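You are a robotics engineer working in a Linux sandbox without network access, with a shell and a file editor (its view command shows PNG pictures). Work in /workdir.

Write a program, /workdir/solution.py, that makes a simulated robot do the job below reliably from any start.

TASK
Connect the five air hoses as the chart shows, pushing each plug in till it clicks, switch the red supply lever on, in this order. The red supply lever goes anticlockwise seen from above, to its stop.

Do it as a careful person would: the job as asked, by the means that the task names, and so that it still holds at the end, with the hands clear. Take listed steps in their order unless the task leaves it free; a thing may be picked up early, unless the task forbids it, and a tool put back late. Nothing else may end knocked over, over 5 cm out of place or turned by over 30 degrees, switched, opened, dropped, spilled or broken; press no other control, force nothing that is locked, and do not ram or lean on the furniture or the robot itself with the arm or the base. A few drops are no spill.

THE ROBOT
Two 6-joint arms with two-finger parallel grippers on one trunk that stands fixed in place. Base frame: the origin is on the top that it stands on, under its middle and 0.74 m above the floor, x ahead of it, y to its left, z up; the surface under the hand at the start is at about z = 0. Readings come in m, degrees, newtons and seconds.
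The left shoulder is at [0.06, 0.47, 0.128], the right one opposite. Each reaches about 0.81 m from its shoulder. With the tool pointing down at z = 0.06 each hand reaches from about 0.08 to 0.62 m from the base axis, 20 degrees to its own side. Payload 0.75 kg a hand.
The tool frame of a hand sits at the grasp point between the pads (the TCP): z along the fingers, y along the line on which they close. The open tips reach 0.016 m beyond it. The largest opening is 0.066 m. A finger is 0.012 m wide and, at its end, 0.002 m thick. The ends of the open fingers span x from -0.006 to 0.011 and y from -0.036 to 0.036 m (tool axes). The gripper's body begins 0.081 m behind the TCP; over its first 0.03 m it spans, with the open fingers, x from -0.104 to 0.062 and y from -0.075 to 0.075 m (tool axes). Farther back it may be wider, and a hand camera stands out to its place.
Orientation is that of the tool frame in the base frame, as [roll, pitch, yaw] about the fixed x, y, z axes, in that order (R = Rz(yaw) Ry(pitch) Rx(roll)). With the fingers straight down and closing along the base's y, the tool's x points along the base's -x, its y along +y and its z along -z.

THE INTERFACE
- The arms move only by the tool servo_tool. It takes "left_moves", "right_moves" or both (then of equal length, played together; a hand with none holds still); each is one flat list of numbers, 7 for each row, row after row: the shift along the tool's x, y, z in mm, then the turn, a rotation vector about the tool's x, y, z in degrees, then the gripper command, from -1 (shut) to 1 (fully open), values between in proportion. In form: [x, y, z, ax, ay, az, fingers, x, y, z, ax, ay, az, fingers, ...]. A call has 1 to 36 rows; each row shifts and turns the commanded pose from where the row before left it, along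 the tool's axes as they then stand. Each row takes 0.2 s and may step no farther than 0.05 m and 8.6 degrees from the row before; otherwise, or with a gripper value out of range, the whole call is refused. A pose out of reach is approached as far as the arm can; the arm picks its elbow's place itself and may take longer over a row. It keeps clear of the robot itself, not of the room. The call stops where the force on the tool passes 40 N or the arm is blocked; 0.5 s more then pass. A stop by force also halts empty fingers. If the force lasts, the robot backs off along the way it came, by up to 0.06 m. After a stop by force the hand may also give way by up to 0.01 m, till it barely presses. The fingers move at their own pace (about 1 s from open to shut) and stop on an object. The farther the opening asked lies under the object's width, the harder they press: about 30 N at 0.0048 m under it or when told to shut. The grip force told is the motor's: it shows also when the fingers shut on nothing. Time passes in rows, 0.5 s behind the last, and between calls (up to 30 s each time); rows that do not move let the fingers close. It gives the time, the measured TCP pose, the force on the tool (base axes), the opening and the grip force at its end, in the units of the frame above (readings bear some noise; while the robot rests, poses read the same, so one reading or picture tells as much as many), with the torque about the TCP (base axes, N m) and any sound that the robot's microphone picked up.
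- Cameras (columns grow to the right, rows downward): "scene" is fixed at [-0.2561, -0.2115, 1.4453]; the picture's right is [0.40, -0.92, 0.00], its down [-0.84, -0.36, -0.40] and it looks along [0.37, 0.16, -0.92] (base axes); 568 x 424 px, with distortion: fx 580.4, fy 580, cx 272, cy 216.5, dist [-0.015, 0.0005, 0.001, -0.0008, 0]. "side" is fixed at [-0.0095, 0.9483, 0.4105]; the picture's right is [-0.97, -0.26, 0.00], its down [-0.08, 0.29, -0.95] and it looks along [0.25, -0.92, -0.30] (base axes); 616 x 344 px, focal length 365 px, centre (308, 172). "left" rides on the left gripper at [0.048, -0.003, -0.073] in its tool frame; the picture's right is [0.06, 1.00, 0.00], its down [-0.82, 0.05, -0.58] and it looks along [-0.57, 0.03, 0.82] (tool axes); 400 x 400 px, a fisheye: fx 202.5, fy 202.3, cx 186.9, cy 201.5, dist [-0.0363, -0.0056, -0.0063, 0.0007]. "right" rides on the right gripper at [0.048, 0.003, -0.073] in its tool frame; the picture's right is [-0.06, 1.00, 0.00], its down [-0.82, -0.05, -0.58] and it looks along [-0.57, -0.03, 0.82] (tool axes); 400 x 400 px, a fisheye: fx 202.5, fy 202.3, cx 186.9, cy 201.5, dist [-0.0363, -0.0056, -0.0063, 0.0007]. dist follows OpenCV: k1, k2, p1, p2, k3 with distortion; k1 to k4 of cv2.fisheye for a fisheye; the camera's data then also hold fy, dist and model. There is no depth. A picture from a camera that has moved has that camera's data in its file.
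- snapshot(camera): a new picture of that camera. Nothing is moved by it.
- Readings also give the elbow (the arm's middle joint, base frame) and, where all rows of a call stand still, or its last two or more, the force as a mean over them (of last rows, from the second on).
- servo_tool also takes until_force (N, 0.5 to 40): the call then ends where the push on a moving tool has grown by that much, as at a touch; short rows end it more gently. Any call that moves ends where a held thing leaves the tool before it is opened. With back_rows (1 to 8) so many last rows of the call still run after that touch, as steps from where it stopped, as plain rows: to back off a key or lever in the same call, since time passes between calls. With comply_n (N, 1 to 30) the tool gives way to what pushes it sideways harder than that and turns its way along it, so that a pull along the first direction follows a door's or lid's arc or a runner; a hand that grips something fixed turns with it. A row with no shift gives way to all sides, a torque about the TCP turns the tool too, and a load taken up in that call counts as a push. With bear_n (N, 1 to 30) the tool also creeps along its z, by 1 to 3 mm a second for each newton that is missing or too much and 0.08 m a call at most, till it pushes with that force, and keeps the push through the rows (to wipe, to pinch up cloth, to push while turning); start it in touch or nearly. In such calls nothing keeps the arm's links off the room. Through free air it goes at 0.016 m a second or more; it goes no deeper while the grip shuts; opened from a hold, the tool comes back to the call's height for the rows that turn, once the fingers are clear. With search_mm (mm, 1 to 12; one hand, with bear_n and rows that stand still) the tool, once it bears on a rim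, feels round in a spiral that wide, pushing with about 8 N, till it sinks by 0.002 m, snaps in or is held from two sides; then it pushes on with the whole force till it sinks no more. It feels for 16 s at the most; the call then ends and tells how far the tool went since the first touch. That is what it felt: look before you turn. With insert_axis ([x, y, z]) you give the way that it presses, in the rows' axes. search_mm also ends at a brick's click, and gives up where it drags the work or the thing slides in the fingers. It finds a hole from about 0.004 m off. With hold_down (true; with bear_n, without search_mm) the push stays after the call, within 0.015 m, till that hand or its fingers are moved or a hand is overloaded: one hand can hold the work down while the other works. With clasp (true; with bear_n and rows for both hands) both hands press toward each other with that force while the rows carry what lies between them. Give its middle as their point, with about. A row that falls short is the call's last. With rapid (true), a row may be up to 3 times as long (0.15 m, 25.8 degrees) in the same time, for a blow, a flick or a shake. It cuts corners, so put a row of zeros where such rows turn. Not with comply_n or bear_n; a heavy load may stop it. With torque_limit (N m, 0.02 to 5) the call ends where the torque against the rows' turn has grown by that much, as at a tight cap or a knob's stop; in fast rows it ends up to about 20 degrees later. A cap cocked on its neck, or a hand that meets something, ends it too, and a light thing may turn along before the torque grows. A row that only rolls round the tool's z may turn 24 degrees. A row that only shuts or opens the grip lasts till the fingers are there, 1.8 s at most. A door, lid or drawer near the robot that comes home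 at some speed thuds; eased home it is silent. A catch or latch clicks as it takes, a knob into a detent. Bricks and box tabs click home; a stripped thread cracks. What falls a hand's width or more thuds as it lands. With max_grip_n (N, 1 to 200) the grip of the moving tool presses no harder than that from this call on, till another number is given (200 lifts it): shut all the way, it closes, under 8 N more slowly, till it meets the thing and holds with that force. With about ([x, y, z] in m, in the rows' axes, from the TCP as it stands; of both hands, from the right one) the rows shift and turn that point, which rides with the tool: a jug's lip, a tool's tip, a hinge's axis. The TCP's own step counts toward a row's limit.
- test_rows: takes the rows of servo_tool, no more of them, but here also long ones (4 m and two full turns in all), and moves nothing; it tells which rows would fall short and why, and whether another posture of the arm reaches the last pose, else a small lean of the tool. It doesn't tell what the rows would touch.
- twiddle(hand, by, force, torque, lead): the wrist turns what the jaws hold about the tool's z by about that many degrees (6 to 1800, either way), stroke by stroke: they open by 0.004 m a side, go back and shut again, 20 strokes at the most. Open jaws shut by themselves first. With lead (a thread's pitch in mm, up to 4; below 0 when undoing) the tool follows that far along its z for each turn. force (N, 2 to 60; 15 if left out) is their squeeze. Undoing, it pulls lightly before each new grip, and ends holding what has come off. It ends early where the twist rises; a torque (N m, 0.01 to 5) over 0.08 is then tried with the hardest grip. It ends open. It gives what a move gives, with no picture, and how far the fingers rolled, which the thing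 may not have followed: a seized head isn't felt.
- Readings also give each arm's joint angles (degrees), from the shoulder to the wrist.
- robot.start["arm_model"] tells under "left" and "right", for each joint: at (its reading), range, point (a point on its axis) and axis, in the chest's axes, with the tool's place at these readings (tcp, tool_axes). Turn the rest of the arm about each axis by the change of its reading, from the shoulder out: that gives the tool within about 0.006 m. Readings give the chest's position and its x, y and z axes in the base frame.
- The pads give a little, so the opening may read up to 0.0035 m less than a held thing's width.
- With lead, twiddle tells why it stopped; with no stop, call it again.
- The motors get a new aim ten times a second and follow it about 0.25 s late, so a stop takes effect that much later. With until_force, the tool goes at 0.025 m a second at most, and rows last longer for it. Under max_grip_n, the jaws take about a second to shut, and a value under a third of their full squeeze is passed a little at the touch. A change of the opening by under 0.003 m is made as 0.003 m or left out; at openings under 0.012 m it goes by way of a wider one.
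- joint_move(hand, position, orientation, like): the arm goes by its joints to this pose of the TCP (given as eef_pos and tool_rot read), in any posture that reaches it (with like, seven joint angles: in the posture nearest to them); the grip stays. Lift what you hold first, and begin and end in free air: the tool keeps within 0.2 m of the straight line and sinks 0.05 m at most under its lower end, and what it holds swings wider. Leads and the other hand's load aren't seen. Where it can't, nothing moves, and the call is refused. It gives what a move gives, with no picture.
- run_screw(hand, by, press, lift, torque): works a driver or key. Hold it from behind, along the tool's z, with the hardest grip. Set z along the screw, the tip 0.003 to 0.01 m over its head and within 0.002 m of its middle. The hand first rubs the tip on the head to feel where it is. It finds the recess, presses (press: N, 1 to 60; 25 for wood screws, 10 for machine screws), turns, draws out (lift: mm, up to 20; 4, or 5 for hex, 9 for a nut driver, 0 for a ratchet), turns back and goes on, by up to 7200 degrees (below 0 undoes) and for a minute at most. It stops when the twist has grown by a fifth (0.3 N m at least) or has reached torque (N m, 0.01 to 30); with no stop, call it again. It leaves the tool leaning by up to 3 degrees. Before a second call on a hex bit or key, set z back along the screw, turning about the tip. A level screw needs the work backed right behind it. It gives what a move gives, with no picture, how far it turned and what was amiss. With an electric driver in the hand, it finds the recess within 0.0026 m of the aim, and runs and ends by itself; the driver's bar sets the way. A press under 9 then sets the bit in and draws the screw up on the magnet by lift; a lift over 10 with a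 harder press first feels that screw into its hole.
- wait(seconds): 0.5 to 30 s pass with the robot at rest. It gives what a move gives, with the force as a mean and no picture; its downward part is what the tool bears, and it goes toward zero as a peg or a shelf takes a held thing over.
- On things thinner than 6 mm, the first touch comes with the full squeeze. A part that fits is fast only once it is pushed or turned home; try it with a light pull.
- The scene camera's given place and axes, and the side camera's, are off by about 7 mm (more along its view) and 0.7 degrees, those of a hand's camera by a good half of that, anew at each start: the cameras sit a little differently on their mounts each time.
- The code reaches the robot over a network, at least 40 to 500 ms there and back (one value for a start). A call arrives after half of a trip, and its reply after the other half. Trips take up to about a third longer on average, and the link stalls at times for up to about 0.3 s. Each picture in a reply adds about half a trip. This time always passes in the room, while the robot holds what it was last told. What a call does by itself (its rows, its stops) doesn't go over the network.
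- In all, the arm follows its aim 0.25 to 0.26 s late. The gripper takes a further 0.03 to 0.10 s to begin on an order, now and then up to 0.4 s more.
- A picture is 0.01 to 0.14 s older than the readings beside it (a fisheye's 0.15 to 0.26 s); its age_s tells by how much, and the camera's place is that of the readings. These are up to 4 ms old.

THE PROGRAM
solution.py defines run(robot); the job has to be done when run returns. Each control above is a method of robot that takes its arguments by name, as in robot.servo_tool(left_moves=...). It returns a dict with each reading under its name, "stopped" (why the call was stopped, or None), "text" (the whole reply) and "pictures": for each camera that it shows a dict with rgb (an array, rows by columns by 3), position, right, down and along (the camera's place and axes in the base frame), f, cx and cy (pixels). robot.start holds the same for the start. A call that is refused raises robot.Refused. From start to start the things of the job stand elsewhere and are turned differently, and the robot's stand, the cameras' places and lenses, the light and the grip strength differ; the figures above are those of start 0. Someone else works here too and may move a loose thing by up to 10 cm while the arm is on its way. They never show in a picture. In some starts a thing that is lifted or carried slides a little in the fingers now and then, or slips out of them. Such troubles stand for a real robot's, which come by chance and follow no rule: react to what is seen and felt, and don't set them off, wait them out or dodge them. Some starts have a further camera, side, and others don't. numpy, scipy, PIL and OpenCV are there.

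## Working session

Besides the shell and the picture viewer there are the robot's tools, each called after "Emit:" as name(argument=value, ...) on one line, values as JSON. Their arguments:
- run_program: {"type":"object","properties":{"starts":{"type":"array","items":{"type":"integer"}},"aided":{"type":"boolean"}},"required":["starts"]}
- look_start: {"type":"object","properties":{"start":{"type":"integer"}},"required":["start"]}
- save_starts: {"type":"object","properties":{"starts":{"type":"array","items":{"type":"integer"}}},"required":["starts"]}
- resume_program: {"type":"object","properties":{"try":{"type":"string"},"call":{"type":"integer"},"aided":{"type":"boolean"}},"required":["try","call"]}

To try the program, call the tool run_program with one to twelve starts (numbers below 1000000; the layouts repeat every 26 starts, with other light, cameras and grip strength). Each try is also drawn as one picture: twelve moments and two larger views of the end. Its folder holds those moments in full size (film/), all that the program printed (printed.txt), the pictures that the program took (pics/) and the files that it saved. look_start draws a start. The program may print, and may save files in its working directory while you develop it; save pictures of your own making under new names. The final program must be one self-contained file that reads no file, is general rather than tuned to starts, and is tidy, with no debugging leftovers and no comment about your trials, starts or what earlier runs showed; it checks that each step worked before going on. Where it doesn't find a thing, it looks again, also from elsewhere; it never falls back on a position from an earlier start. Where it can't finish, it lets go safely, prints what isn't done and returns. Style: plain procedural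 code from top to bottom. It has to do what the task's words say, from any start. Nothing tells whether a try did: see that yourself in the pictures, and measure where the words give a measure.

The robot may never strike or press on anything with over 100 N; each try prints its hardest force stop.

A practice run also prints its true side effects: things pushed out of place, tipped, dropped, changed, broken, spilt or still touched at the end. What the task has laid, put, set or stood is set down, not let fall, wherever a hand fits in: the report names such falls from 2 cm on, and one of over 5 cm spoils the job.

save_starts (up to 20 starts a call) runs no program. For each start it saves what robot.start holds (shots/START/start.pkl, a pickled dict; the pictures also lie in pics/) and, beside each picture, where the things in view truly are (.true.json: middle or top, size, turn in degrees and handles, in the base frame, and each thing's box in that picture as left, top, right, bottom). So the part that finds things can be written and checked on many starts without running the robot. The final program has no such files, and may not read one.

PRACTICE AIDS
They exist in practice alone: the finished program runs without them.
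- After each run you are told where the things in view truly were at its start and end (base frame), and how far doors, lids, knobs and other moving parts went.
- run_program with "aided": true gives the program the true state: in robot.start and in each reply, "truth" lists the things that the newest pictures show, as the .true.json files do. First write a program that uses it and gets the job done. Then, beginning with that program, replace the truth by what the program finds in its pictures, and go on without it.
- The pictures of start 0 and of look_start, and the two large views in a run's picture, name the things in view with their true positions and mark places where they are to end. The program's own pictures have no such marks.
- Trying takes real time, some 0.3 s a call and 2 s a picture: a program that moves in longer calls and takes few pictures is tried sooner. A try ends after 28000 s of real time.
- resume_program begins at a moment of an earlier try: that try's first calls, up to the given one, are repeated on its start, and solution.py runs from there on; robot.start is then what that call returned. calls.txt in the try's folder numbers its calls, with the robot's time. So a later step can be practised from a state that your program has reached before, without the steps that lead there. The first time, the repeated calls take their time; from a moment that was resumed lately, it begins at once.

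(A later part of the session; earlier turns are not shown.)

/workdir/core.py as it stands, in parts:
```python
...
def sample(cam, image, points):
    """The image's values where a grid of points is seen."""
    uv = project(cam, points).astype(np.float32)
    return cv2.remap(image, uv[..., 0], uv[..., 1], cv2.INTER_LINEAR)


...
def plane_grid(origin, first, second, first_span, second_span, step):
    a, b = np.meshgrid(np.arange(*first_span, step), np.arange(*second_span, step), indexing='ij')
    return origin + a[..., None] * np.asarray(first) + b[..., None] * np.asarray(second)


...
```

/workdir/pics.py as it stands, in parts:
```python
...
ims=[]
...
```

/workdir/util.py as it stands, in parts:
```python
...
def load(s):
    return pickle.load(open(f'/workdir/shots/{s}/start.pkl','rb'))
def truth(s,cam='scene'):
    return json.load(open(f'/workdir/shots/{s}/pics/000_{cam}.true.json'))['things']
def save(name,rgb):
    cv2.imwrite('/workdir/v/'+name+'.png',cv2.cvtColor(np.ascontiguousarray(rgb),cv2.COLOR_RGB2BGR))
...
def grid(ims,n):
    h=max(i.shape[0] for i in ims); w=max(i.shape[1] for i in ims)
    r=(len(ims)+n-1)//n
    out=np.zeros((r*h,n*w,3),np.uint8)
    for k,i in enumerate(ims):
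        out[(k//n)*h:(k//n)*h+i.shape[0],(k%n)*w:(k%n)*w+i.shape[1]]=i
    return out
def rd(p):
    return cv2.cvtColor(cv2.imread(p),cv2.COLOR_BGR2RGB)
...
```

```bash
cd /workdir && cat src/30_calib.py src/60_lever.py src/70_main.py; cat build.py summ.py pics.py ed.py
```

```text
# ---------------------------------------------------------------- calibration

ERROR_SPREAD = np.r_[np.radians([0.8, 0.7, 0.7, 2.0, 2.0, 2.5]), 0.004, 0.004, 0.006, np.radians([0.5] * 3)]
LENS_KEYS = ('hand', 'q', 'model', 'f', 'fy', 'cx', 'cy', 'dist')


def calibrate(job):
    """Adjust both arms' errors, the rail's pose and the places of lying plugs to all sightings."""
    arms = [job.arms[hand] for hand in HANDS]
    guess = np.r_[arms[0].errors, arms[1].errors, job.rail, np.ravel([place[:2] for place in job.marks])]
    expected = np.r_[np.zeros(24), guess[24:]]
    spread = np.r_[ERROR_SPREAD, ERROR_SPREAD, 0.03, 0.03, 4.0, np.full(len(guess) - 27, 0.03)]
    ports = [[PORT_X, y, PORT_Z] for y in PORT_Y]
    known = {}

    def misfit(numbers):
        marks = numbers[27:].reshape(-1, 2)
        places = np.vstack([from_rail(numbers[24:27], ports), np.c_[marks, np.full(len(marks), LYING_Z)]])
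        parts = []
        for arm, errors in zip(arms, numbers[:24].reshape(2, 12)):
            views = [view for view in job.views if view.cam['hand'] == arm.hand]
            key = (arm.hand, errors.tobytes())
            if key not in known:
                known[key] = [true_camera(arm, view.cam, errors) for view in views]
            for view, cam in zip(views, known[key]):
                parts.append((project(cam, places[view.marks]) - view.pixels) / view.blur)
            if arm.corner_pixels and views:
                on_tool = placed_camera(arm, views[0].cam, np.zeros(3), np.eye(3), errors)
                parts.append((project(on_tool, FINGER_CORNERS) - arm.corner_pixels) / 0.5)
        pixels = np.concatenate([part.ravel() for part in parts])
        return np.r_[pixels / (1 + (pixels / 2.5) ** 2) ** 0.3, (numbers - expected) / spread]

    numbers = least_squares(misfit, guess, x_scale=spread, max_nfev=25, ftol=1e-4).x
    arms[0].errors, arms[1].errors, job.rail = numbers[:12], numbers[12:24], numbers[24:27]
    job.marks = [np.r_[xy, LYING_Z] for xy in numbers[27:].reshape(-1, 2)]


def add_view(job, cam, marks, pixels, blur):
    """Note where landmarks were seen: the ports come first in their numbering, then job.marks."""
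    if len(marks):
        cam = {key: value for key, value in cam.items() if key in LENS_KEYS}
        job.views.append(Record(cam=cam, marks=list(marks), pixels=np.array(pixels), blur=blur))


def sight_ports(job, cam):
    """Note the bores that a picture shows between the fingers."""
    ports, pixels = [], []
    for port in range(len(PORT_Y)):
        place = port_place(job.rail, port)
        if port not in job.seated and abs(unit(place - cam['position']) @ cam['right']) < 0.5:
            for _, pixel, score in find_bores(cam, job.rail, place, 0.016, 0.016)[:1]:
                if score > 0.68:
                    ports.append(port)
                    pixels.append(pixel)
    add_view(job, cam, ports, pixels, 0.5)
    return len(ports)


def sight_valve_end(job, cam, ports):
    """Tell two neighbouring ports by this: only one of them sits on the blue block."""
    middle = (port_place(job.rail, ports[0]) + port_place(job.rail, ports[1])) / 2
    bores = [bore for bore in find_bores(cam, job.rail, middle, 0.1, 0.035) if bore[2] > 0.68]
    bores.sort(key=lambda bore: -to_rail(job.rail, bore[0])[1])
    blue = colour_maps(cam['image'], 3)['blue']
    beside = np.array([[[0.01, y, z] for y in (-0.014, 0.014) for z in (-0.008, 0.0)]]) @ attitude(job.rail[2]).T
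    on_blue = [sample(cam, blue, bore[0] + beside).mean() > 0.4 for bore in bores]
    wanted = [MAIN_VALVE[0][1] < PORT_Y[port] < MAIN_VALVE[1][1] for port in ports]
    for i in range(len(bores) - 1):
        gap = np.linalg.norm(bores[i][0] - bores[i + 1][0]) / (PORT_Y[ports[0]] - PORT_Y[ports[1]])
        if on_blue[i:i + 2] == wanted and 0.7 < gap < 1.4:
            add_view(job, cam, ports, [bores[i][1], bores[i + 1][1]], 0.5)
            return True
    return False


def look_from(job, arm, place, yaw=0.0, pitch=0.0):
    """Go there over the top of everything with open fingers and take a picture."""
    arm.opening, angles = FULL_OPENING, (yaw, 0, pitch)
    legs = [(place, angles, 0.045)]
    if min(arm.place[2], place[2]) < 0.13 and np.linalg.norm((arm.place - place)[:2]) > 0.16:
        legs = [([*arm.place[:2], max(arm.place[2], 0.15)], arm.angles, 0.045),
                ([*place[:2], max(place[2], 0.15)], angles, 0.045)] + legs
    move(job, arm, *legs, rest=2)
    return snapshot(job, arm)


def lookout(arm):
    """Where a hand waits out of the other's way and sees its half of the bench."""
    return np.array([0.27, 0.28 * arm.side, 0.28])


def get_bearings(job):
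    """Find the rail roughly and read the chart, from as many places as it takes."""
    for arm in job.arms.values():
        move(job, arm, ([0.27, 0.31 * arm.side, 0.33], (0, 0, 0), 0.045))
    cams = [dict(job.robot.snapshot(camera='scene')['pictures']['scene'])]
    cams[0]['image'] = balanced(cams[0]['rgb'])
    views = [((0.3, 0.08, 0.28), 25), ((0.33, 0.05, 0.33), 50), ((0.34, 0.0, 0.27), 60), ((0.27, 0.08, 0.25), 35),
             ((0.36, 0.08, 0.36), 45), ((0.33, 0.0, 0.3), 55), ((0.3, 0.05, 0.2), 65)]
    while True:
        if job.rail is None:
            job.rail = find_main_valve(cams[-1])
        if job.rail is not None:
            job.wiring = next(filter(None, (read_chart(cam, job.rail) for cam in cams)), None)
        if job.wiring or not views:
            break
        arm, (place, pitch) = job.arms['left'], views.pop(0)
        cams.append(look_from(job, arm, within_reach(arm, np.array(place), (0, 0, pitch)), 0, pitch))
    if not job.wiring:
        raise Unfinished('the valve rail was not found' if job.rail is None else 'the chart could not be read')
    print('The chart says:', ', '.join('%s %s to %s' % (colour, PORT_NAMES[first], PORT_NAMES[second])
                                       for colour, (first, second) in job.wiring.items()))


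def survey(job):
    """Calibrate each hand along its part of the rail, then on the plugs seen from several sides."""
    pictures = []
    for arm, ends, others in ((job.arms['left'], (3, 4), (0, 2, 5)), (job.arms['right'], (7, 8), (9, 6))):
        def before(y, back, height):
            place = from_rail(job.rail, [PORT_X - back, y, height])
            return within_reach(arm, place, (0, 0, 0))

        middle, cams = (PORT_Y[ends[0]] + PORT_Y[ends[1]]) / 2, []
        for aside, back in ((0, 0.09), (0.03, 0.11), (-0.03, 0.11), (0, 0.07), (0.06, 0.09), (-0.06, 0.09)):
            cams.append(look_from(job, arm, before(middle + aside, back, 0.085), job.rail[2]))
            if sight_valve_end(job, cams[-1], ends):
                break
        else:
            raise Unfinished('the ports were not found')
        calibrate(job)
        stops = [(PORT_Y[port], 0.06, 0.07, 0) for port in others[::-1]]
        stops += [(PORT_Y[others[0]] - 0.05 * arm.side, 0.14, 0.13, -25), (middle, 0.14, 0.13, 25)]
        for y, back, height, yaw in stops:
            cams.append(look_from(job, arm, before(y, back, height), job.rail[2] + yaw * arm.side))
            if sight_ports(job, cams[-1]):
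                calibrate(job)
        for x, y, yaw in ((0.2, 0.06, 100), (0.2, 0.1, -10), (0.26, 0.27, -100)):
            cams.append(look_from(job, arm, np.array([x, y * arm.side, 0.2]), yaw * arm.side))
        cams.append(look_from(job, arm, lookout(arm), 0, LOOKOUT_PITCH))
        learn_fingers(arm, cams)
        calibrate(job)
        pictures += cams
    colours = []
    for cam in pictures:
        cam = true_camera(job.arms[cam['hand']], cam)
        plugs = [plug for plug in find_plugs(job, cam) if plug.plain]
        marks = []
        for plug in plugs:
            near = [i for i, place in enumerate(job.marks)
                    if colours[i] == plug.colour and np.linalg.norm(place - plug.place) < 0.03]
            if not near:
                colours.append(plug.colour)
                job.marks.append(plug.place)
            marks.append(len(PORT_Y) + (near[0] if near else len(colours) - 1))
        add_view(job, cam, marks, [plug.pixel for plug in plugs], 0.7)
    calibrate(job)


# ---------------------------------------------------------------- the lever

LEVER_ANGLES = (0, 0, 25)


def lever_angle(job, cam):
    """How far the lever stands anticlockwise from OFF, or None where it is not seen."""
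    red = colour_maps(cam['image'], 3)['red']
    handle = plane_grid([0, 0, LEVER_Z + 0.003], [1, 0, 0], [0, 1, 0], (0.018, LEVER_LENGTH - 0.002), (-0.004, 0.0045), 0.001)
    angles = np.arange(-15, 106)
    cover = np.array([sample(cam, red, from_rail(job.rail, handle @ attitude(angle - 90).T)).mean() for angle in angles])
    return angles[cover > 0.85 * cover.max()].mean() if cover.max() > 0.5 else None


def look_at_lever(job, arm):
    arm.opening = FULL_OPENING
    for back, aside in ((0.0, 0.0), (0.02, 0.02), (0.02, -0.03)):
        angles = (job.rail[2], 0, 0)
        travel(job, arm, within_reach(arm, from_rail(job.rail, [-0.03 - back, aside - 0.012, CRUISE_Z]), angles), angles)
        angle = lever_angle(job, snapshot(job, arm))
        if angle is not None:
            return angle
    raise Unfinished('the supply lever was not found')


def switch_on(job):
    """Push the lever round with the shut fingers until it is felt and seen to stand at its stop."""
    arm = job.arms['left']
    angles = np.array([job.rail[2], 0, 0]) + LEVER_ANGLES

    def behind(angle, gap, height=0.0):
        """The fingertips beside the handle as it stands at this angle."""
        tip = from_rail(job.rail, attitude(angle - 90) @ [0.033, -0.011 - gap, LEVER_Z + 0.001 + height])
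        return tip - tool_axes(angles) @ [0.0025, 0, 0.010]

    park(job, other_arm(job, arm))
    angle = look_at_lever(job, arm)
    for _ in range(3):
        arm.opening = 0.0
        travel(job, arm, behind(angle, 0.010, 0.04), angles)
        move(job, arm, (behind(angle, 0.010, 0.02), angles, 0.008), rest=2)
        lead = np.clip(behind(angle, 0.010, 0.02) - tool_pose(arm)[0], -0.008, 0.008) * UP
        move(job, arm, (behind(angle, 0.010) + lead, angles, 0.008), rest=2)
        print('   lever', angle, mm(tool_pose(arm)[0] - behind(angle, 0.010)))  #dev
        strokes = [(now, 0.003) for now in np.arange(angle, 90, 15)] + [(90, past) for past in np.arange(0.005, 0.031, 0.005)]
        for now, past in strokes:
            before = tool_pose(arm)[0]
            through = move(job, arm, (behind(now, -past) + lead, angles, 0.004), rest=1)
            lead += np.clip(behind(now, -past) - tool_pose(arm)[0], -0.002, 0.002) * UP
            print('   ', now, past, mm(tool_pose(arm)[0] - before), arm.force, job.reply.get('heard'))  #dev
            if not through or past > 0.018 and (tool_pose(arm)[0] - before) @ heading(job.rail[2] + 90) < 0.0008:
                break
        move(job, arm, (behind(90, 0.008) + lead, angles, 0.008), (behind(90, 0.008, 0.05), angles, 0.015))
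        angle = look_at_lever(job, arm)
        print('   lever now', angle)  #dev
        if angle > 86:
            return
    raise Unfinished('the supply lever is not at its stop')


# ---------------------------------------------------------------- the job

def connect_hoses(job):
    job.servers = [[arm for arm in job.arms.values() if seating_lean(job, arm, port, 10) is not None]
                   for port in range(len(PORT_Y))]
    last, idle, loose = job.arms['right'], 0, []
    for _ in range(40):
        if len(job.seated) == len(PORT_Y):
            loose = [port for port in sorted(job.seated) if not secure(job, port)]
        if len(job.seated) == len(PORT_Y) or idle == 3:
            break
        look_round(job, last)
        move = next_move(job)
        if move:
            make_move(job, move)
            last, idle = move.grasp.arm, 0
        else:
            idle += 1
        if job.reply['time'] > (job.t0 + 500 if hasattr(job, "t0") else 1500): break  #dev
    missing = ['%s hose to %s' % (colour, PORT_NAMES[port]) for colour in COLOURS for port in job.wiring[colour]
               if port not in job.seated or port in loose]
    if missing:
        raise Unfinished('not connected: ' + ', '.join(missing) + '; the supply lever is left off')


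def run(robot):
    job = Record(robot=robot, arms={hand: make_arm(robot.start, hand) for hand in HANDS}, heard='', rail=None,
                 wiring=None, views=[], marks=[], seated={}, plugs=[], phantoms=[], failures=[], misses=[], shifts=[], snags=[])
    take_readings(job, robot.start)
    try:
        get_bearings(job)
        survey(job)
        connect_hoses(job)
        switch_on(job)
        print('All five hoses are connected and the supply is on.')
    except Unfinished as reason:
        print('Not done:', reason)
    for arm in job.arms.values():
        park(job, arm)
import sys,glob
mode=sys.argv[1]
t=''.join(open(f).read() for f in sorted(glob.glob('/workdir/src/*.py')))
open('/workdir/core.py','w').write(t+'\n\n'+open('/workdir/devhelp.py').read())
for extra in sys.argv[2:]: t+='\n\n'+open(extra).read()
if mode=='dev': t+='\n\n'+open('/workdir/devhelp.py').read()+open('/workdir/dev.py').read()
else: t=''.join(l for l in t.splitlines(True) if not l.rstrip().endswith('#dev'))
open('/workdir/solution.py','w').write(t)
compile(t,'solution.py','exec')
# compact story of a run: one line for each move
import sys,re
for f in sys.argv[1:]:
    print('==',f); L=open(f'/workdir/runs/{f}/dev.txt').read().splitlines(); cur=''; pics=[]; last=''; pre=''; presses=[]
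    def flush_press():
        global cur,presses
        if presses and max(p[0] for p in presses)>0:
            m=max(presses,key=lambda p:p[0]); cur+=' P(%d%s,%.0f%s)'%(m[0],'r'*any(p[3] for p in presses),max(p[1] for p in presses),'!' if presses[-1][2] else '')
        presses=[]
    for l in L:
        s=l.strip()
        if s.startswith('press'):
            g=re.match(r'press \S+ (\d+) \[\s*(\S+)',s); presses.append((int(g[1]),float(g[2]),'SNAP' in s,'ROCK' in s)); continue
        if s.startswith('[pic'): last=s.split()[1]; continue
        if not s.startswith('STOPPED'): flush_press()
        if re.match(r'\d+ (left|right)',s):
            print(cur); s=re.sub(r'array|grasp |cost |\(|\)|\[|\]|,','',s); s=re.sub(r'\s+',' ',s); s=re.sub(r'\b0\.','.',s); s=re.sub(r'(\d)\. ',r'\1 ',s); s=re.sub(r' \.0(38|31|26) ',' ',s)
            s=re.sub(r'(\.\d\d)\d',r'\1',s)
            cur=pre+'#'+last+' '+s.split(' ',1)[1].replace('left','L').replace('right','R').replace('SUPPLY ','').replace('CYLINDER ','C').replace('START ','S').replace('MAIN ','M'); pre=''
        elif s.startswith('look'): pre+='' if s.split()[1]=='3' else 'k'+s.split()[1]+' '
        elif s.startswith('closer'): pre+='(gone %s #%s) '%(s.split()[1],last) if s.endswith('None') else ''
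        elif s.startswith('down'):
            g=re.search(r'gap (\S+).*?(width (\S+))? ?lifted (\S+)',s); cur+=(' w%s/%s'%(g[3],g[4]) if g and not 16.5<float(g[4])<17.5 else '') if g else ' '+s[:40]
        elif s.startswith('held'):
            g=re.search(r'\] \[\s*(\S+)\s+(\S+)',s); cur+=' h%s(%s)'%(last,'%.0f'%float(g[2]) if 'True' in s else 'UNSEEN')
        elif s.startswith('STOPPED'): cur+=' <%s>'%('b' if 'block' in s else 'short' if 'short' in s else 'F'+''.join(re.findall(r'(\d+) N',s)[:1]) if 'force' in s else 'left')
        elif s.startswith('NOT'): cur+=' FAIL'
        elif s.startswith('not seen'): cur+=' notseen#%s %s'%(last,s[9:])
        elif s.startswith('again'): cur+=' again'+s[5:]
        elif s.startswith('pinch'): cur+=' pinch'+s.split()[1]
        elif s.startswith('inspect'):
            w=s.split(); cur+=' i%s=%s'%(w[1],w[2]) + ('#'+last if w[2]=='None' or float(w[2])>2 else '') if w[2]=='None' or float(w[2])>1.2 else '.'
        elif 'come out' in s: cur+=' OUT'
        elif s.startswith(('Not done','All five','Traceback','lever now','Look','The lever')): cur+=' | '+s[:50]
    print(cur)
# python3 pics.py folder:i,j,k folder:i ...  [-s scale] [-n cols]
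from util import *; import sys
a=sys.argv[1:]; s=1.0; n=3; crop=None
if '-s' in a: i=a.index('-s'); s=float(a[i+1]); del a[i:i+2]
if '-n' in a: i=a.index('-n'); n=int(a[i+1]); del a[i:i+2]
if '-c' in a: a.remove('-c'); crop=(slice(110,290),slice(120,260))
ims=[]
for x in a:
    f,I=x.split(':')
    for i in I.split(','):
        im=pic(f,int(i)); im=up(im[crop] if crop else im,s).copy(); cv2.putText(im,f[-2:]+' '+i,(2,14),0,0.5,(255,255,0),1); ims.append(im)
save('a',grid(ims,n))
def sub(f,a,b):
    f='/workdir/src/'+f; t=open(f).read(); assert t.count(a)==1,(f,a,t.count(a)); open(f,'w').write(t.replace(a,b))
def between(f,a,b,new):
    f='/workdir/src/'+f; t=open(f).read(); i=t.index(a); j=t.index(b,i) if b else len(t); open(f,'w').write(t[:i]+new+t[j:])
H,V,C,P,A,LV,M='10_head.py','20_vision.py','30_calib.py','40_plan.py','50_act.py','60_lever.py','70_main.py'
```

```bash
cd /workdir && python3 summ.py 021_start12 021_start18 021_start14 | cut -c1-230; cat dev.py devhelp.py
```

```text
== 021_start12

k6 #61 R blue .18 -.13 92 . 10 .2 -8.9 -> .11 .09 62
#81 R green .20 .05 85 . 10 .5 -8.2 -> .07 -.18 -105
k6 #111 L yellow .22 .47 93 12 20 1.9 7.0 -> S2 w14.8/14.8 h125(20) P(18,15!)
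#149 L green .17 .15 83 . 10 .4 -2.6 -> .11 .24 49
#167 L yellow .13 .09 -80 . 10 .4 13.6 -> 'TUG' .11 .14 -.08 .13 pinch1.9
k7 #197 L yellow .06 .21 -72 . 10 5.5 5.5 -> M14 w14.4/14.4 h211(13) P(4,1) h241(14) P(4,1) h257(14) P(4,1) h287(14) P(23,15!)
#313 R green .09 -.15 221 . 10 2.4 3.1 -> .03 -.27 -110
k6 #344 L green .17 .05 67 . 10 2.3 -.2 -> S1 h358(10) P(13,11) i1=6.1#375 again 17.0 P(23,16!).
k12 #441 R blue .14 -.24 -76 . 10 2.5 .1 -> .07 -.24 -67
k12 #499 R black .11 -.32 -51 -12 20 1.5 -1.0 -> CB h513(20) P(23,17!)
k12 #576 R black .11 -.00 72 . . 2.7 2.7 -> M2 h590(0) P(13,10) i7=6.0#607 again 17.0 P(23,17!).
k12 #673 L red .01 .30 -82 . . .4 1.2 -> .15 -.03 7
k12 #734 R blue .07 -.21 237 . 10 2.5 1.6 -> .03 -.27 -125
k12 #795 L blue .22 .01 63 . 20 3.4 1.4 -> P2 h809(20) P(8,2) h826(20) P(18,17!) | Not done: not connected: green hose to SUPPLY P1, 
== 021_start18

k7 #69 L yellow .13 .25 89 . 10 .4 -.6 -> S2 h83(10) P(18,14!)
k6 #119 L yellow .19 -.01 -95 . 10 .6 4.3 -> .12 .05 -91
k6 #152 L yellow .13 .05 -95 . 10 1.7 5.7 -> M14 h166(10) <b> P(23,14!)
k10 #219 L green .29 .33 91 . 10 .3 3.2 -> S1 h233(10) P(4,1) h249(9) P(4,1) h265(10) P(4,-0) h281(10) P(13,8) i1=7.9#298 again 17.0 P(23,15!).
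k10 #352 L red .23 .25 -78 . 10 .1 11.2 -> .13 .03 168
k10 (gone green #402) #406 R blue .22 -.19 109 . 10 .3 -8.6 -> .21 -.03 67
k7 #440 R black .29 -.37 102 . 10 .3 3.4 -> .13 -.21 -137
k7 (gone green #478) #482 R black .11 -.23 -109 -12 10 1.9 -.2 -> CB w16.5/16.5 h496(10) P(23,18!)
k12 (gone green #563) #563 R black .34 -.04 44 . 10 .0 11.2 -> 'TUG' .30 -.08 -.12 -.09 pinch2.1
k12 (gone green #623) #627 R black .22 -.13 45 . 10 .5 6.0 -> M2 h641(10) P(13,11) i7=6.1#658 again 16.9 P(18,16!).
k12 (gone green #725) #729 R red .29 -.05 -30 . 10 1.0 .6 -> .17 -.24 277 | Not done: not connected: green hose to SUPPLY P1, 
== 021_start14

#49 L green .30 .39 86 . 10 .2 .0 -> S1 h63(10) P(13,10) i1=7.3#80 again 16.8 P(23,15!).
k4 #110 L green .29 .04 -46 . 10 .4 .4 -> P1 h124(10) P(23,17!)
#149 L yellow .16 .29 90 . 10 .0 -.4 -> S2 h163(10) P(23,15!)
#188 L yellow .17 .05 -106 . 10 .4 .4 -> M14 h202(10) P(23,15!)
#227 R blue .30 -.09 74 . 10 2.5 -8.6 -> .13 .09 61
#247 R black .24 -.33 -64 . 10 .2 .2 -> CB h261(10) P(23r,19!)
#287 R black .19 .00 84 . 10 .0 .0 -> M2 h301(10) P(13,11) i7=5.8#318 again 17.1 P(18,16!).
#343 R red .23 .06 -95 . . 1.3 -1.4 -> CA h357(0) P(23,16!)
#382 R red .17 .12 104 . 20 .5 -1.2 -> M4 h396(20) P(18,15!)
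#420 L blue .13 .07 97 12 10 2.9 -.7 -> P2 w14.8/14.8 h434(10) P(18,15!)
#458 R blue .24 -.14 -89 . 10 5.5 2.4 -> M1 w16.5/16.5 notseen#465 score 0.45 body 1.00 hose 0.00
#479 L blue .24 -.14 -104 12 20 7.6 2.1 -> M1 w15.1/15.1 FAIL <F55>
k4 #505 R blue .24 -.14 -79 . 20 17.5 32.4 -> M1 PINNED w14.8/14.8 h520(21) P(4,-1) h536(21) P(4,-2) h552(21) P(4,-2) h568(22) P(4,-0) h584(22) <b> P(23,15!)........ i8=3.6#623 again 17.1 P(23r,22). again 15.1 P(23r,20). again 14.


# ---- development wrapper (not part of the final program)
import pickle as _pickle, time as _time, traceback as _traceback, contextlib as _ctx, io as _io
class _Log:
    def __init__(s, robot):
        s.r = robot; s.start = robot.start; s.Refused = robot.Refused; s.log = [('start', {}, robot.start)]; s.truth = robot.start.get('truth')
    def __getattr__(s, name):
        f = getattr(s.r, name)
        def call(**k):
            out = f(**k); s.log.append((name, k, out))
            if out.get('truth'): s.truth = out['truth']
            if name == 'snapshot': print('   [pic %d %s]' % (len(s.log) - 1, k['camera']))
            return out
        return call
_main = run
def run(robot):
    r = _Log(robot); t = _time.process_time(); w = _time.time(); out = _io.StringIO()
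    np.set_printoptions(suppress=True, linewidth=200, legacy='1.25')
    with _ctx.redirect_stdout(out):
        try:
            _main(r)
        except Exception:
            print(_traceback.format_exc())
    _pickle.dump(r.log, open('log.pkl', 'wb'))
    text = out.getvalue(); open('dev.txt', 'w').write(text)
    print('seated %d notseated %d stops %d |' % (text.count('has clicked'), text.count('NOT SEATED'), text.count('STOPPED')), text.strip().splitlines()[-1][:150],
          '| cpu %.0f wall %.0f rss %d' % (_time.process_time() - t, _time.time() - w, __import__('resource').getrusage(0).ru_maxrss / 1024))
def check_truth(job,held):
    T=job.robot.truth
    if not T: return ''
    lever=[t for t in T if 'lever' in t['name']]
    if lever: job.pivot=np.array(lever[0]['pivot'])
    place,axes=tool_pose(held.arm); d=axes@held_axes(held.numbers)[:,0]; est=place+axes@held.numbers[:3]+0.0083*d
    c=[t for t in T if t['name']==held.colour+' hose plug']
    if not c or not hasattr(job,'pivot'): return ''
    t=min(c,key=lambda t:np.linalg.norm(t['centre']-est))
    return 'TRUTH err %s pitch err %.1f'%(((to_rail(job.rail,est)-(t['centre']-job.pivot*[1,1,0]))*1000).round(1),np.degrees(np.arcsin(d[2]))-(t['tilt']-90))
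def mm(v): return (np.asarray(v)*1000).round(1)
```

```bash
cd /workdir && python3 summ.py 021_start14 | tail -2 | cut -c200-900; ls runs/021_start12 runs/021_start12/film; cat util.py; grep -n "look\|pic" runs/021_start18/dev.txt | sed -n 20,70p | cut -c1-150 | tr '\n' ' '
```

```text
again 15.1 P(23r,20). again 14.8 <b> P(32r,23).. | lever now 91.5 | All five hoses are connected and the supply is on.
runs/021_start12:
calls.txt
dev.txt
film
film.png
log.pkl
pics
printed.txt
solution.py

runs/021_start12/film:
00_0s.png
01_48s.png
02_98s.png
03_169s.png
04_265s.png
05_372s.png
06_571s.png
07_745s.png
08_920s.png
09_1140s.png
10_1335s.png
11_1635s.png
import cv2, numpy as np, pickle, json
def load(s):
    return pickle.load(open(f'/workdir/shots/{s}/start.pkl','rb'))
def truth(s,cam='scene'):
    return json.load(open(f'/workdir/shots/{s}/pics/000_{cam}.true.json'))['things']
def save(name,rgb):
    cv2.imwrite('/workdir/v/'+name+'.png',cv2.cvtColor(np.ascontiguousarray(rgb),cv2.COLOR_RGB2BGR))
def up(im,k,interp=cv2.INTER_CUBIC):
    return cv2.resize(im,None,fx=k,fy=k,interpolation=interp)
def grid(ims,n):
    h=max(i.shape[0] for i in ims); w=max(i.shape[1] for i in ims)
    r=(len(ims)+n-1)//n
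    out=np.zeros((r*h,n*w,3),np.uint8)
    for k,i in enumerate(ims):
        out[(k//n)*h:(k//n)*h+i.shape[0],(k%n)*w:(k%n)*w+i.shape[1]]=i
    return out
def rd(p):
    return cv2.cvtColor(cv2.imread(p),cv2.COLOR_BGR2RGB)
_L={}
def log(f):
    if f not in _L: _L[f]=pickle.load(open(f'/workdir/runs/{f}/log.pkl','rb'))
    return _L[f]
def pic(f,i):
    while log(f)[i][0]!="snapshot": i-=1
    n,k,o=log(f)[i]; return o['pictures'][k['camera']]['rgb']
21:   [pic 41 right] 22:   [pic 43 right] 23:   [pic 45 right] 24:   [pic 47 right] 25:   [pic 50 right] 26:   [pic 51 left] 27:   [pic 53 left] 28:   [pic 57 right] 29:   [pic 61 left] 30:   [pic 65 right] 31:  look 7 yel(0.20,-0.07,-91) red(0.21,0.28,100) gre(0.30,0.34,92) bla(0.25,-0.03,96) red(0.14,-0.06,-105) bla(0.30,-0.37,-79) blu(0.22,-0.19,107) g 32:   [pic 69 left] 36:   [pic 76 left] 42:   [pic 83 left] 60:   [pic 101 left] 61:   [pic 104 left] 62:   [pic 105 right] 63:   [pic 107 right] 64:   [pic 111 left] 65:   [pic 115 right] 66:  look 6 yel(0.19,-0.01,-93) bla(0.25,-0.03,95) red(0.14,-0.05,-111) bla(0.30,-0.37,-79) blu(0.22,-0.19,107) gre(0.31,-0.01,-87) red(0.21,0.28,95)  67:   [pic 119 left] 71:   [pic 134 left] 72:   [pic 137 left] 73:   [pic 138 right] 74:   [pic 140 right] 75:   [pic 144 left] 76:   [pic 148 right] 77:  look 6 yel(0.13,0.05,-94) bla(0.25,-0.03,94) bla(0.30,-0.37,-79) blu(0.22,-0.19,107) red(0.13,-0.00,-76) gre(0.31,-0.01,-88) red(0.22,0.32,74) gr 78:   [pic 152 left] 82:   [pic 159 left] 88:   [pic 166 left] 108:   [pic 185 left] 109:   [pic 188 left] 110:   [pic 189 right] 111:   [pic 191 right] 112:   [pic 195 left] 113:   [pic 199 right] 114:   [pic 203 left] 115:   [pic 207 right] 116:   [pic 211 left] 117:   [pic 215 right] 118:  look 10 blu(0.22,-0.20,107) red(0.23,0.26,106) gre(0.30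,0.34,92) bla(0.30,-0.37,-79) red(0.32,-0.01,-156) bla(0.33,-0.03,-85) blu(0.32,-0.53,-69 119:   [pic 219 left] 123:   [pic 226 left] 129:   [pic 233 left] 147:   [pic 249 left] 165:   [pic 265 left] 183:   [pic 281 left] 199:   [pic 298 left] 211:   [pic 316 left] 
```

```bash
cd /workdir && python3 -c "
from util import *
import glob
for s in (12,18):
    fs=sorted(glob.glob(f'runs/021_start{s}/film/*.png')); ims=[rd(f) for f in fs]; print(ims[0].shape)
"; python3 pics.py 021_start18:50,111,144,195,352,402 -n 3 -s 1.2
```

```text
(400, 640, 3)
(400, 640, 3)
```

View /workdir/v/a.png

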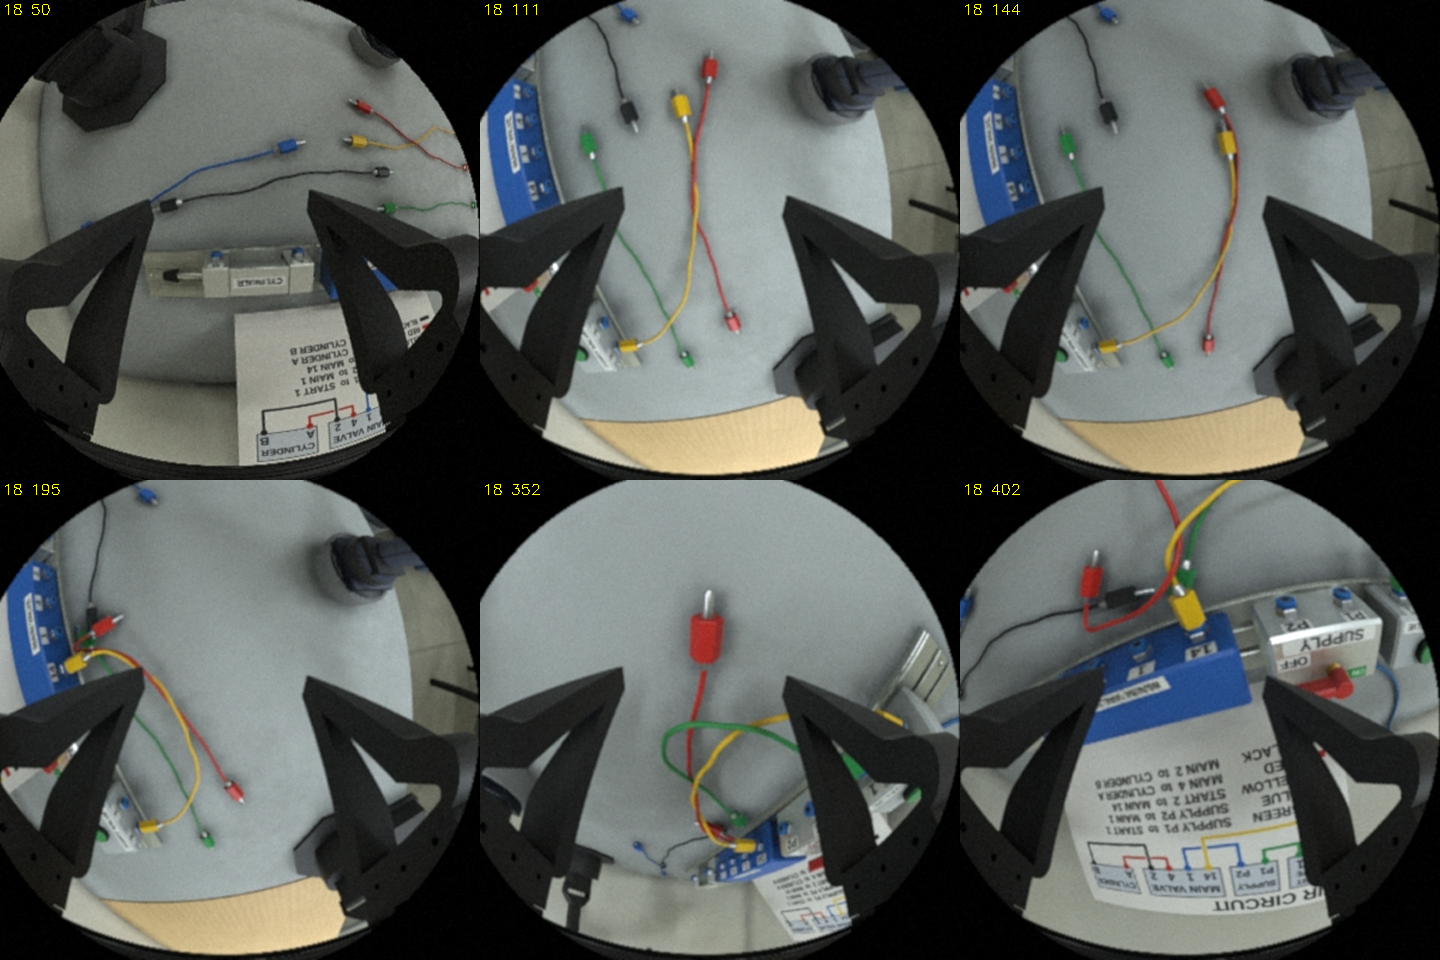

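```bash
cd /workdir && cat > t50.py <<'E'
from core import *; from util import *
import sys
ims=[]
for s in map(int,sys.argv[1:]):
    st=load(s); T=truth(s)
    piv=[t for t in T if 'lever' in t['name']]
    # rectify from the first run's lookout pictures is not available: use scene + hand cameras
    g=plane_grid([0.42,0.58,0.004],[-1,0,0],[0,-1,0],(0,0.42),(0,1.16),0.0017)
    out=sample(st['pictures']['scene'],st['pictures']['scene']['rgb'],g).copy()
    cv2.putText(out,str(s),(2,18),0,0.7,(255,255,0),2)
    ims.append(out)
save('a',grid(ims,2))
E
python3 t50.py 0 1 2 3 4 5 6 7 8 9; python3 -c "
from util import *
print(truth(0)[0]); print([t['name'] for t in truth(0)])"
```

```text
{'name': 'green air hose', 'centre': [0.302, 0.149, 0.003], 'corners': [[0.284, 0.303, 0.008], [0.316, -0.006, 0.008], [0.316, -0.006, 0.008], [0.284, 0.303, 0.008]], 'top_z': 0.008, 'box': [188, 188, 295, 221]}
['green air hose', 'green hose plug', 'green hose plug', 'blue air hose', 'blue hose plug', 'blue hose plug', 'yellow air hose', 'yellow hose plug', 'yellow hose plug', 'red air hose', 'red hose plug', 'red hose plug', 'black air hose', 'black hose plug', 'black hose plug', 'red supply lever']
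```

View /workdir/v/a.png

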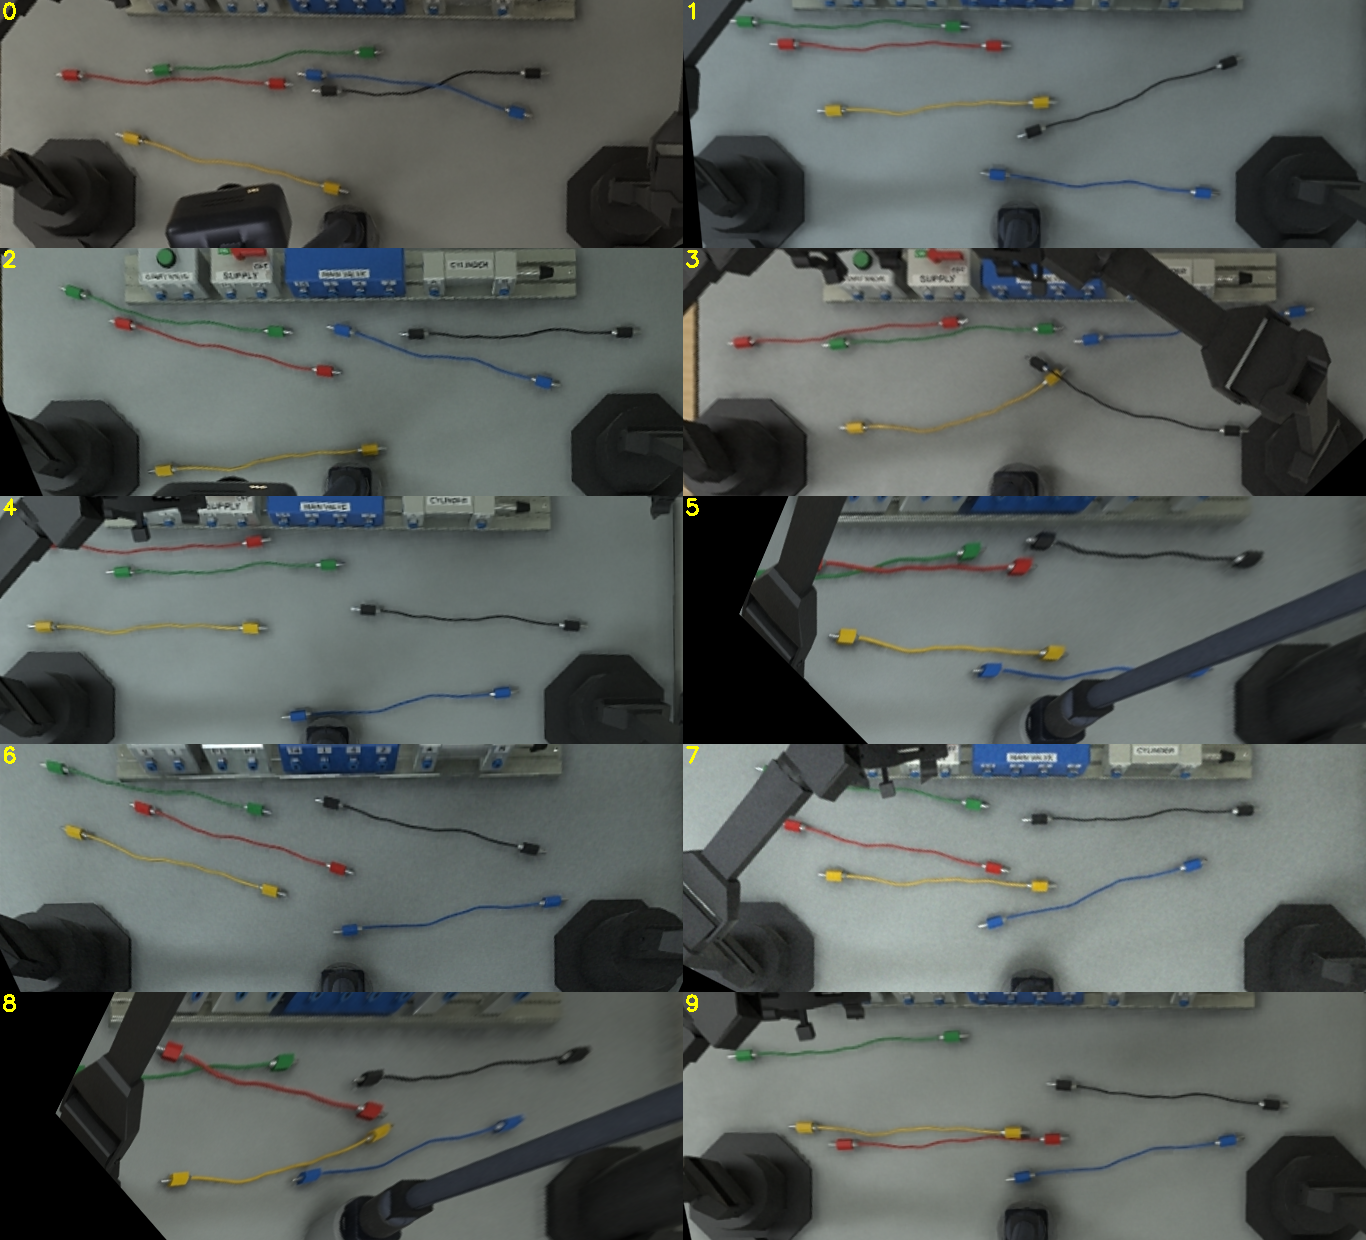

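```bash
cd /workdir && sed -i 's/0.0017)/0.0022)/; s/grid(ims,2)/grid(ims,3)/' t50.py && python3 t50.py 10 11 12 13 14 15 16 17 18 19 20 21 22 23 24 25
```

```text
(no output)
```

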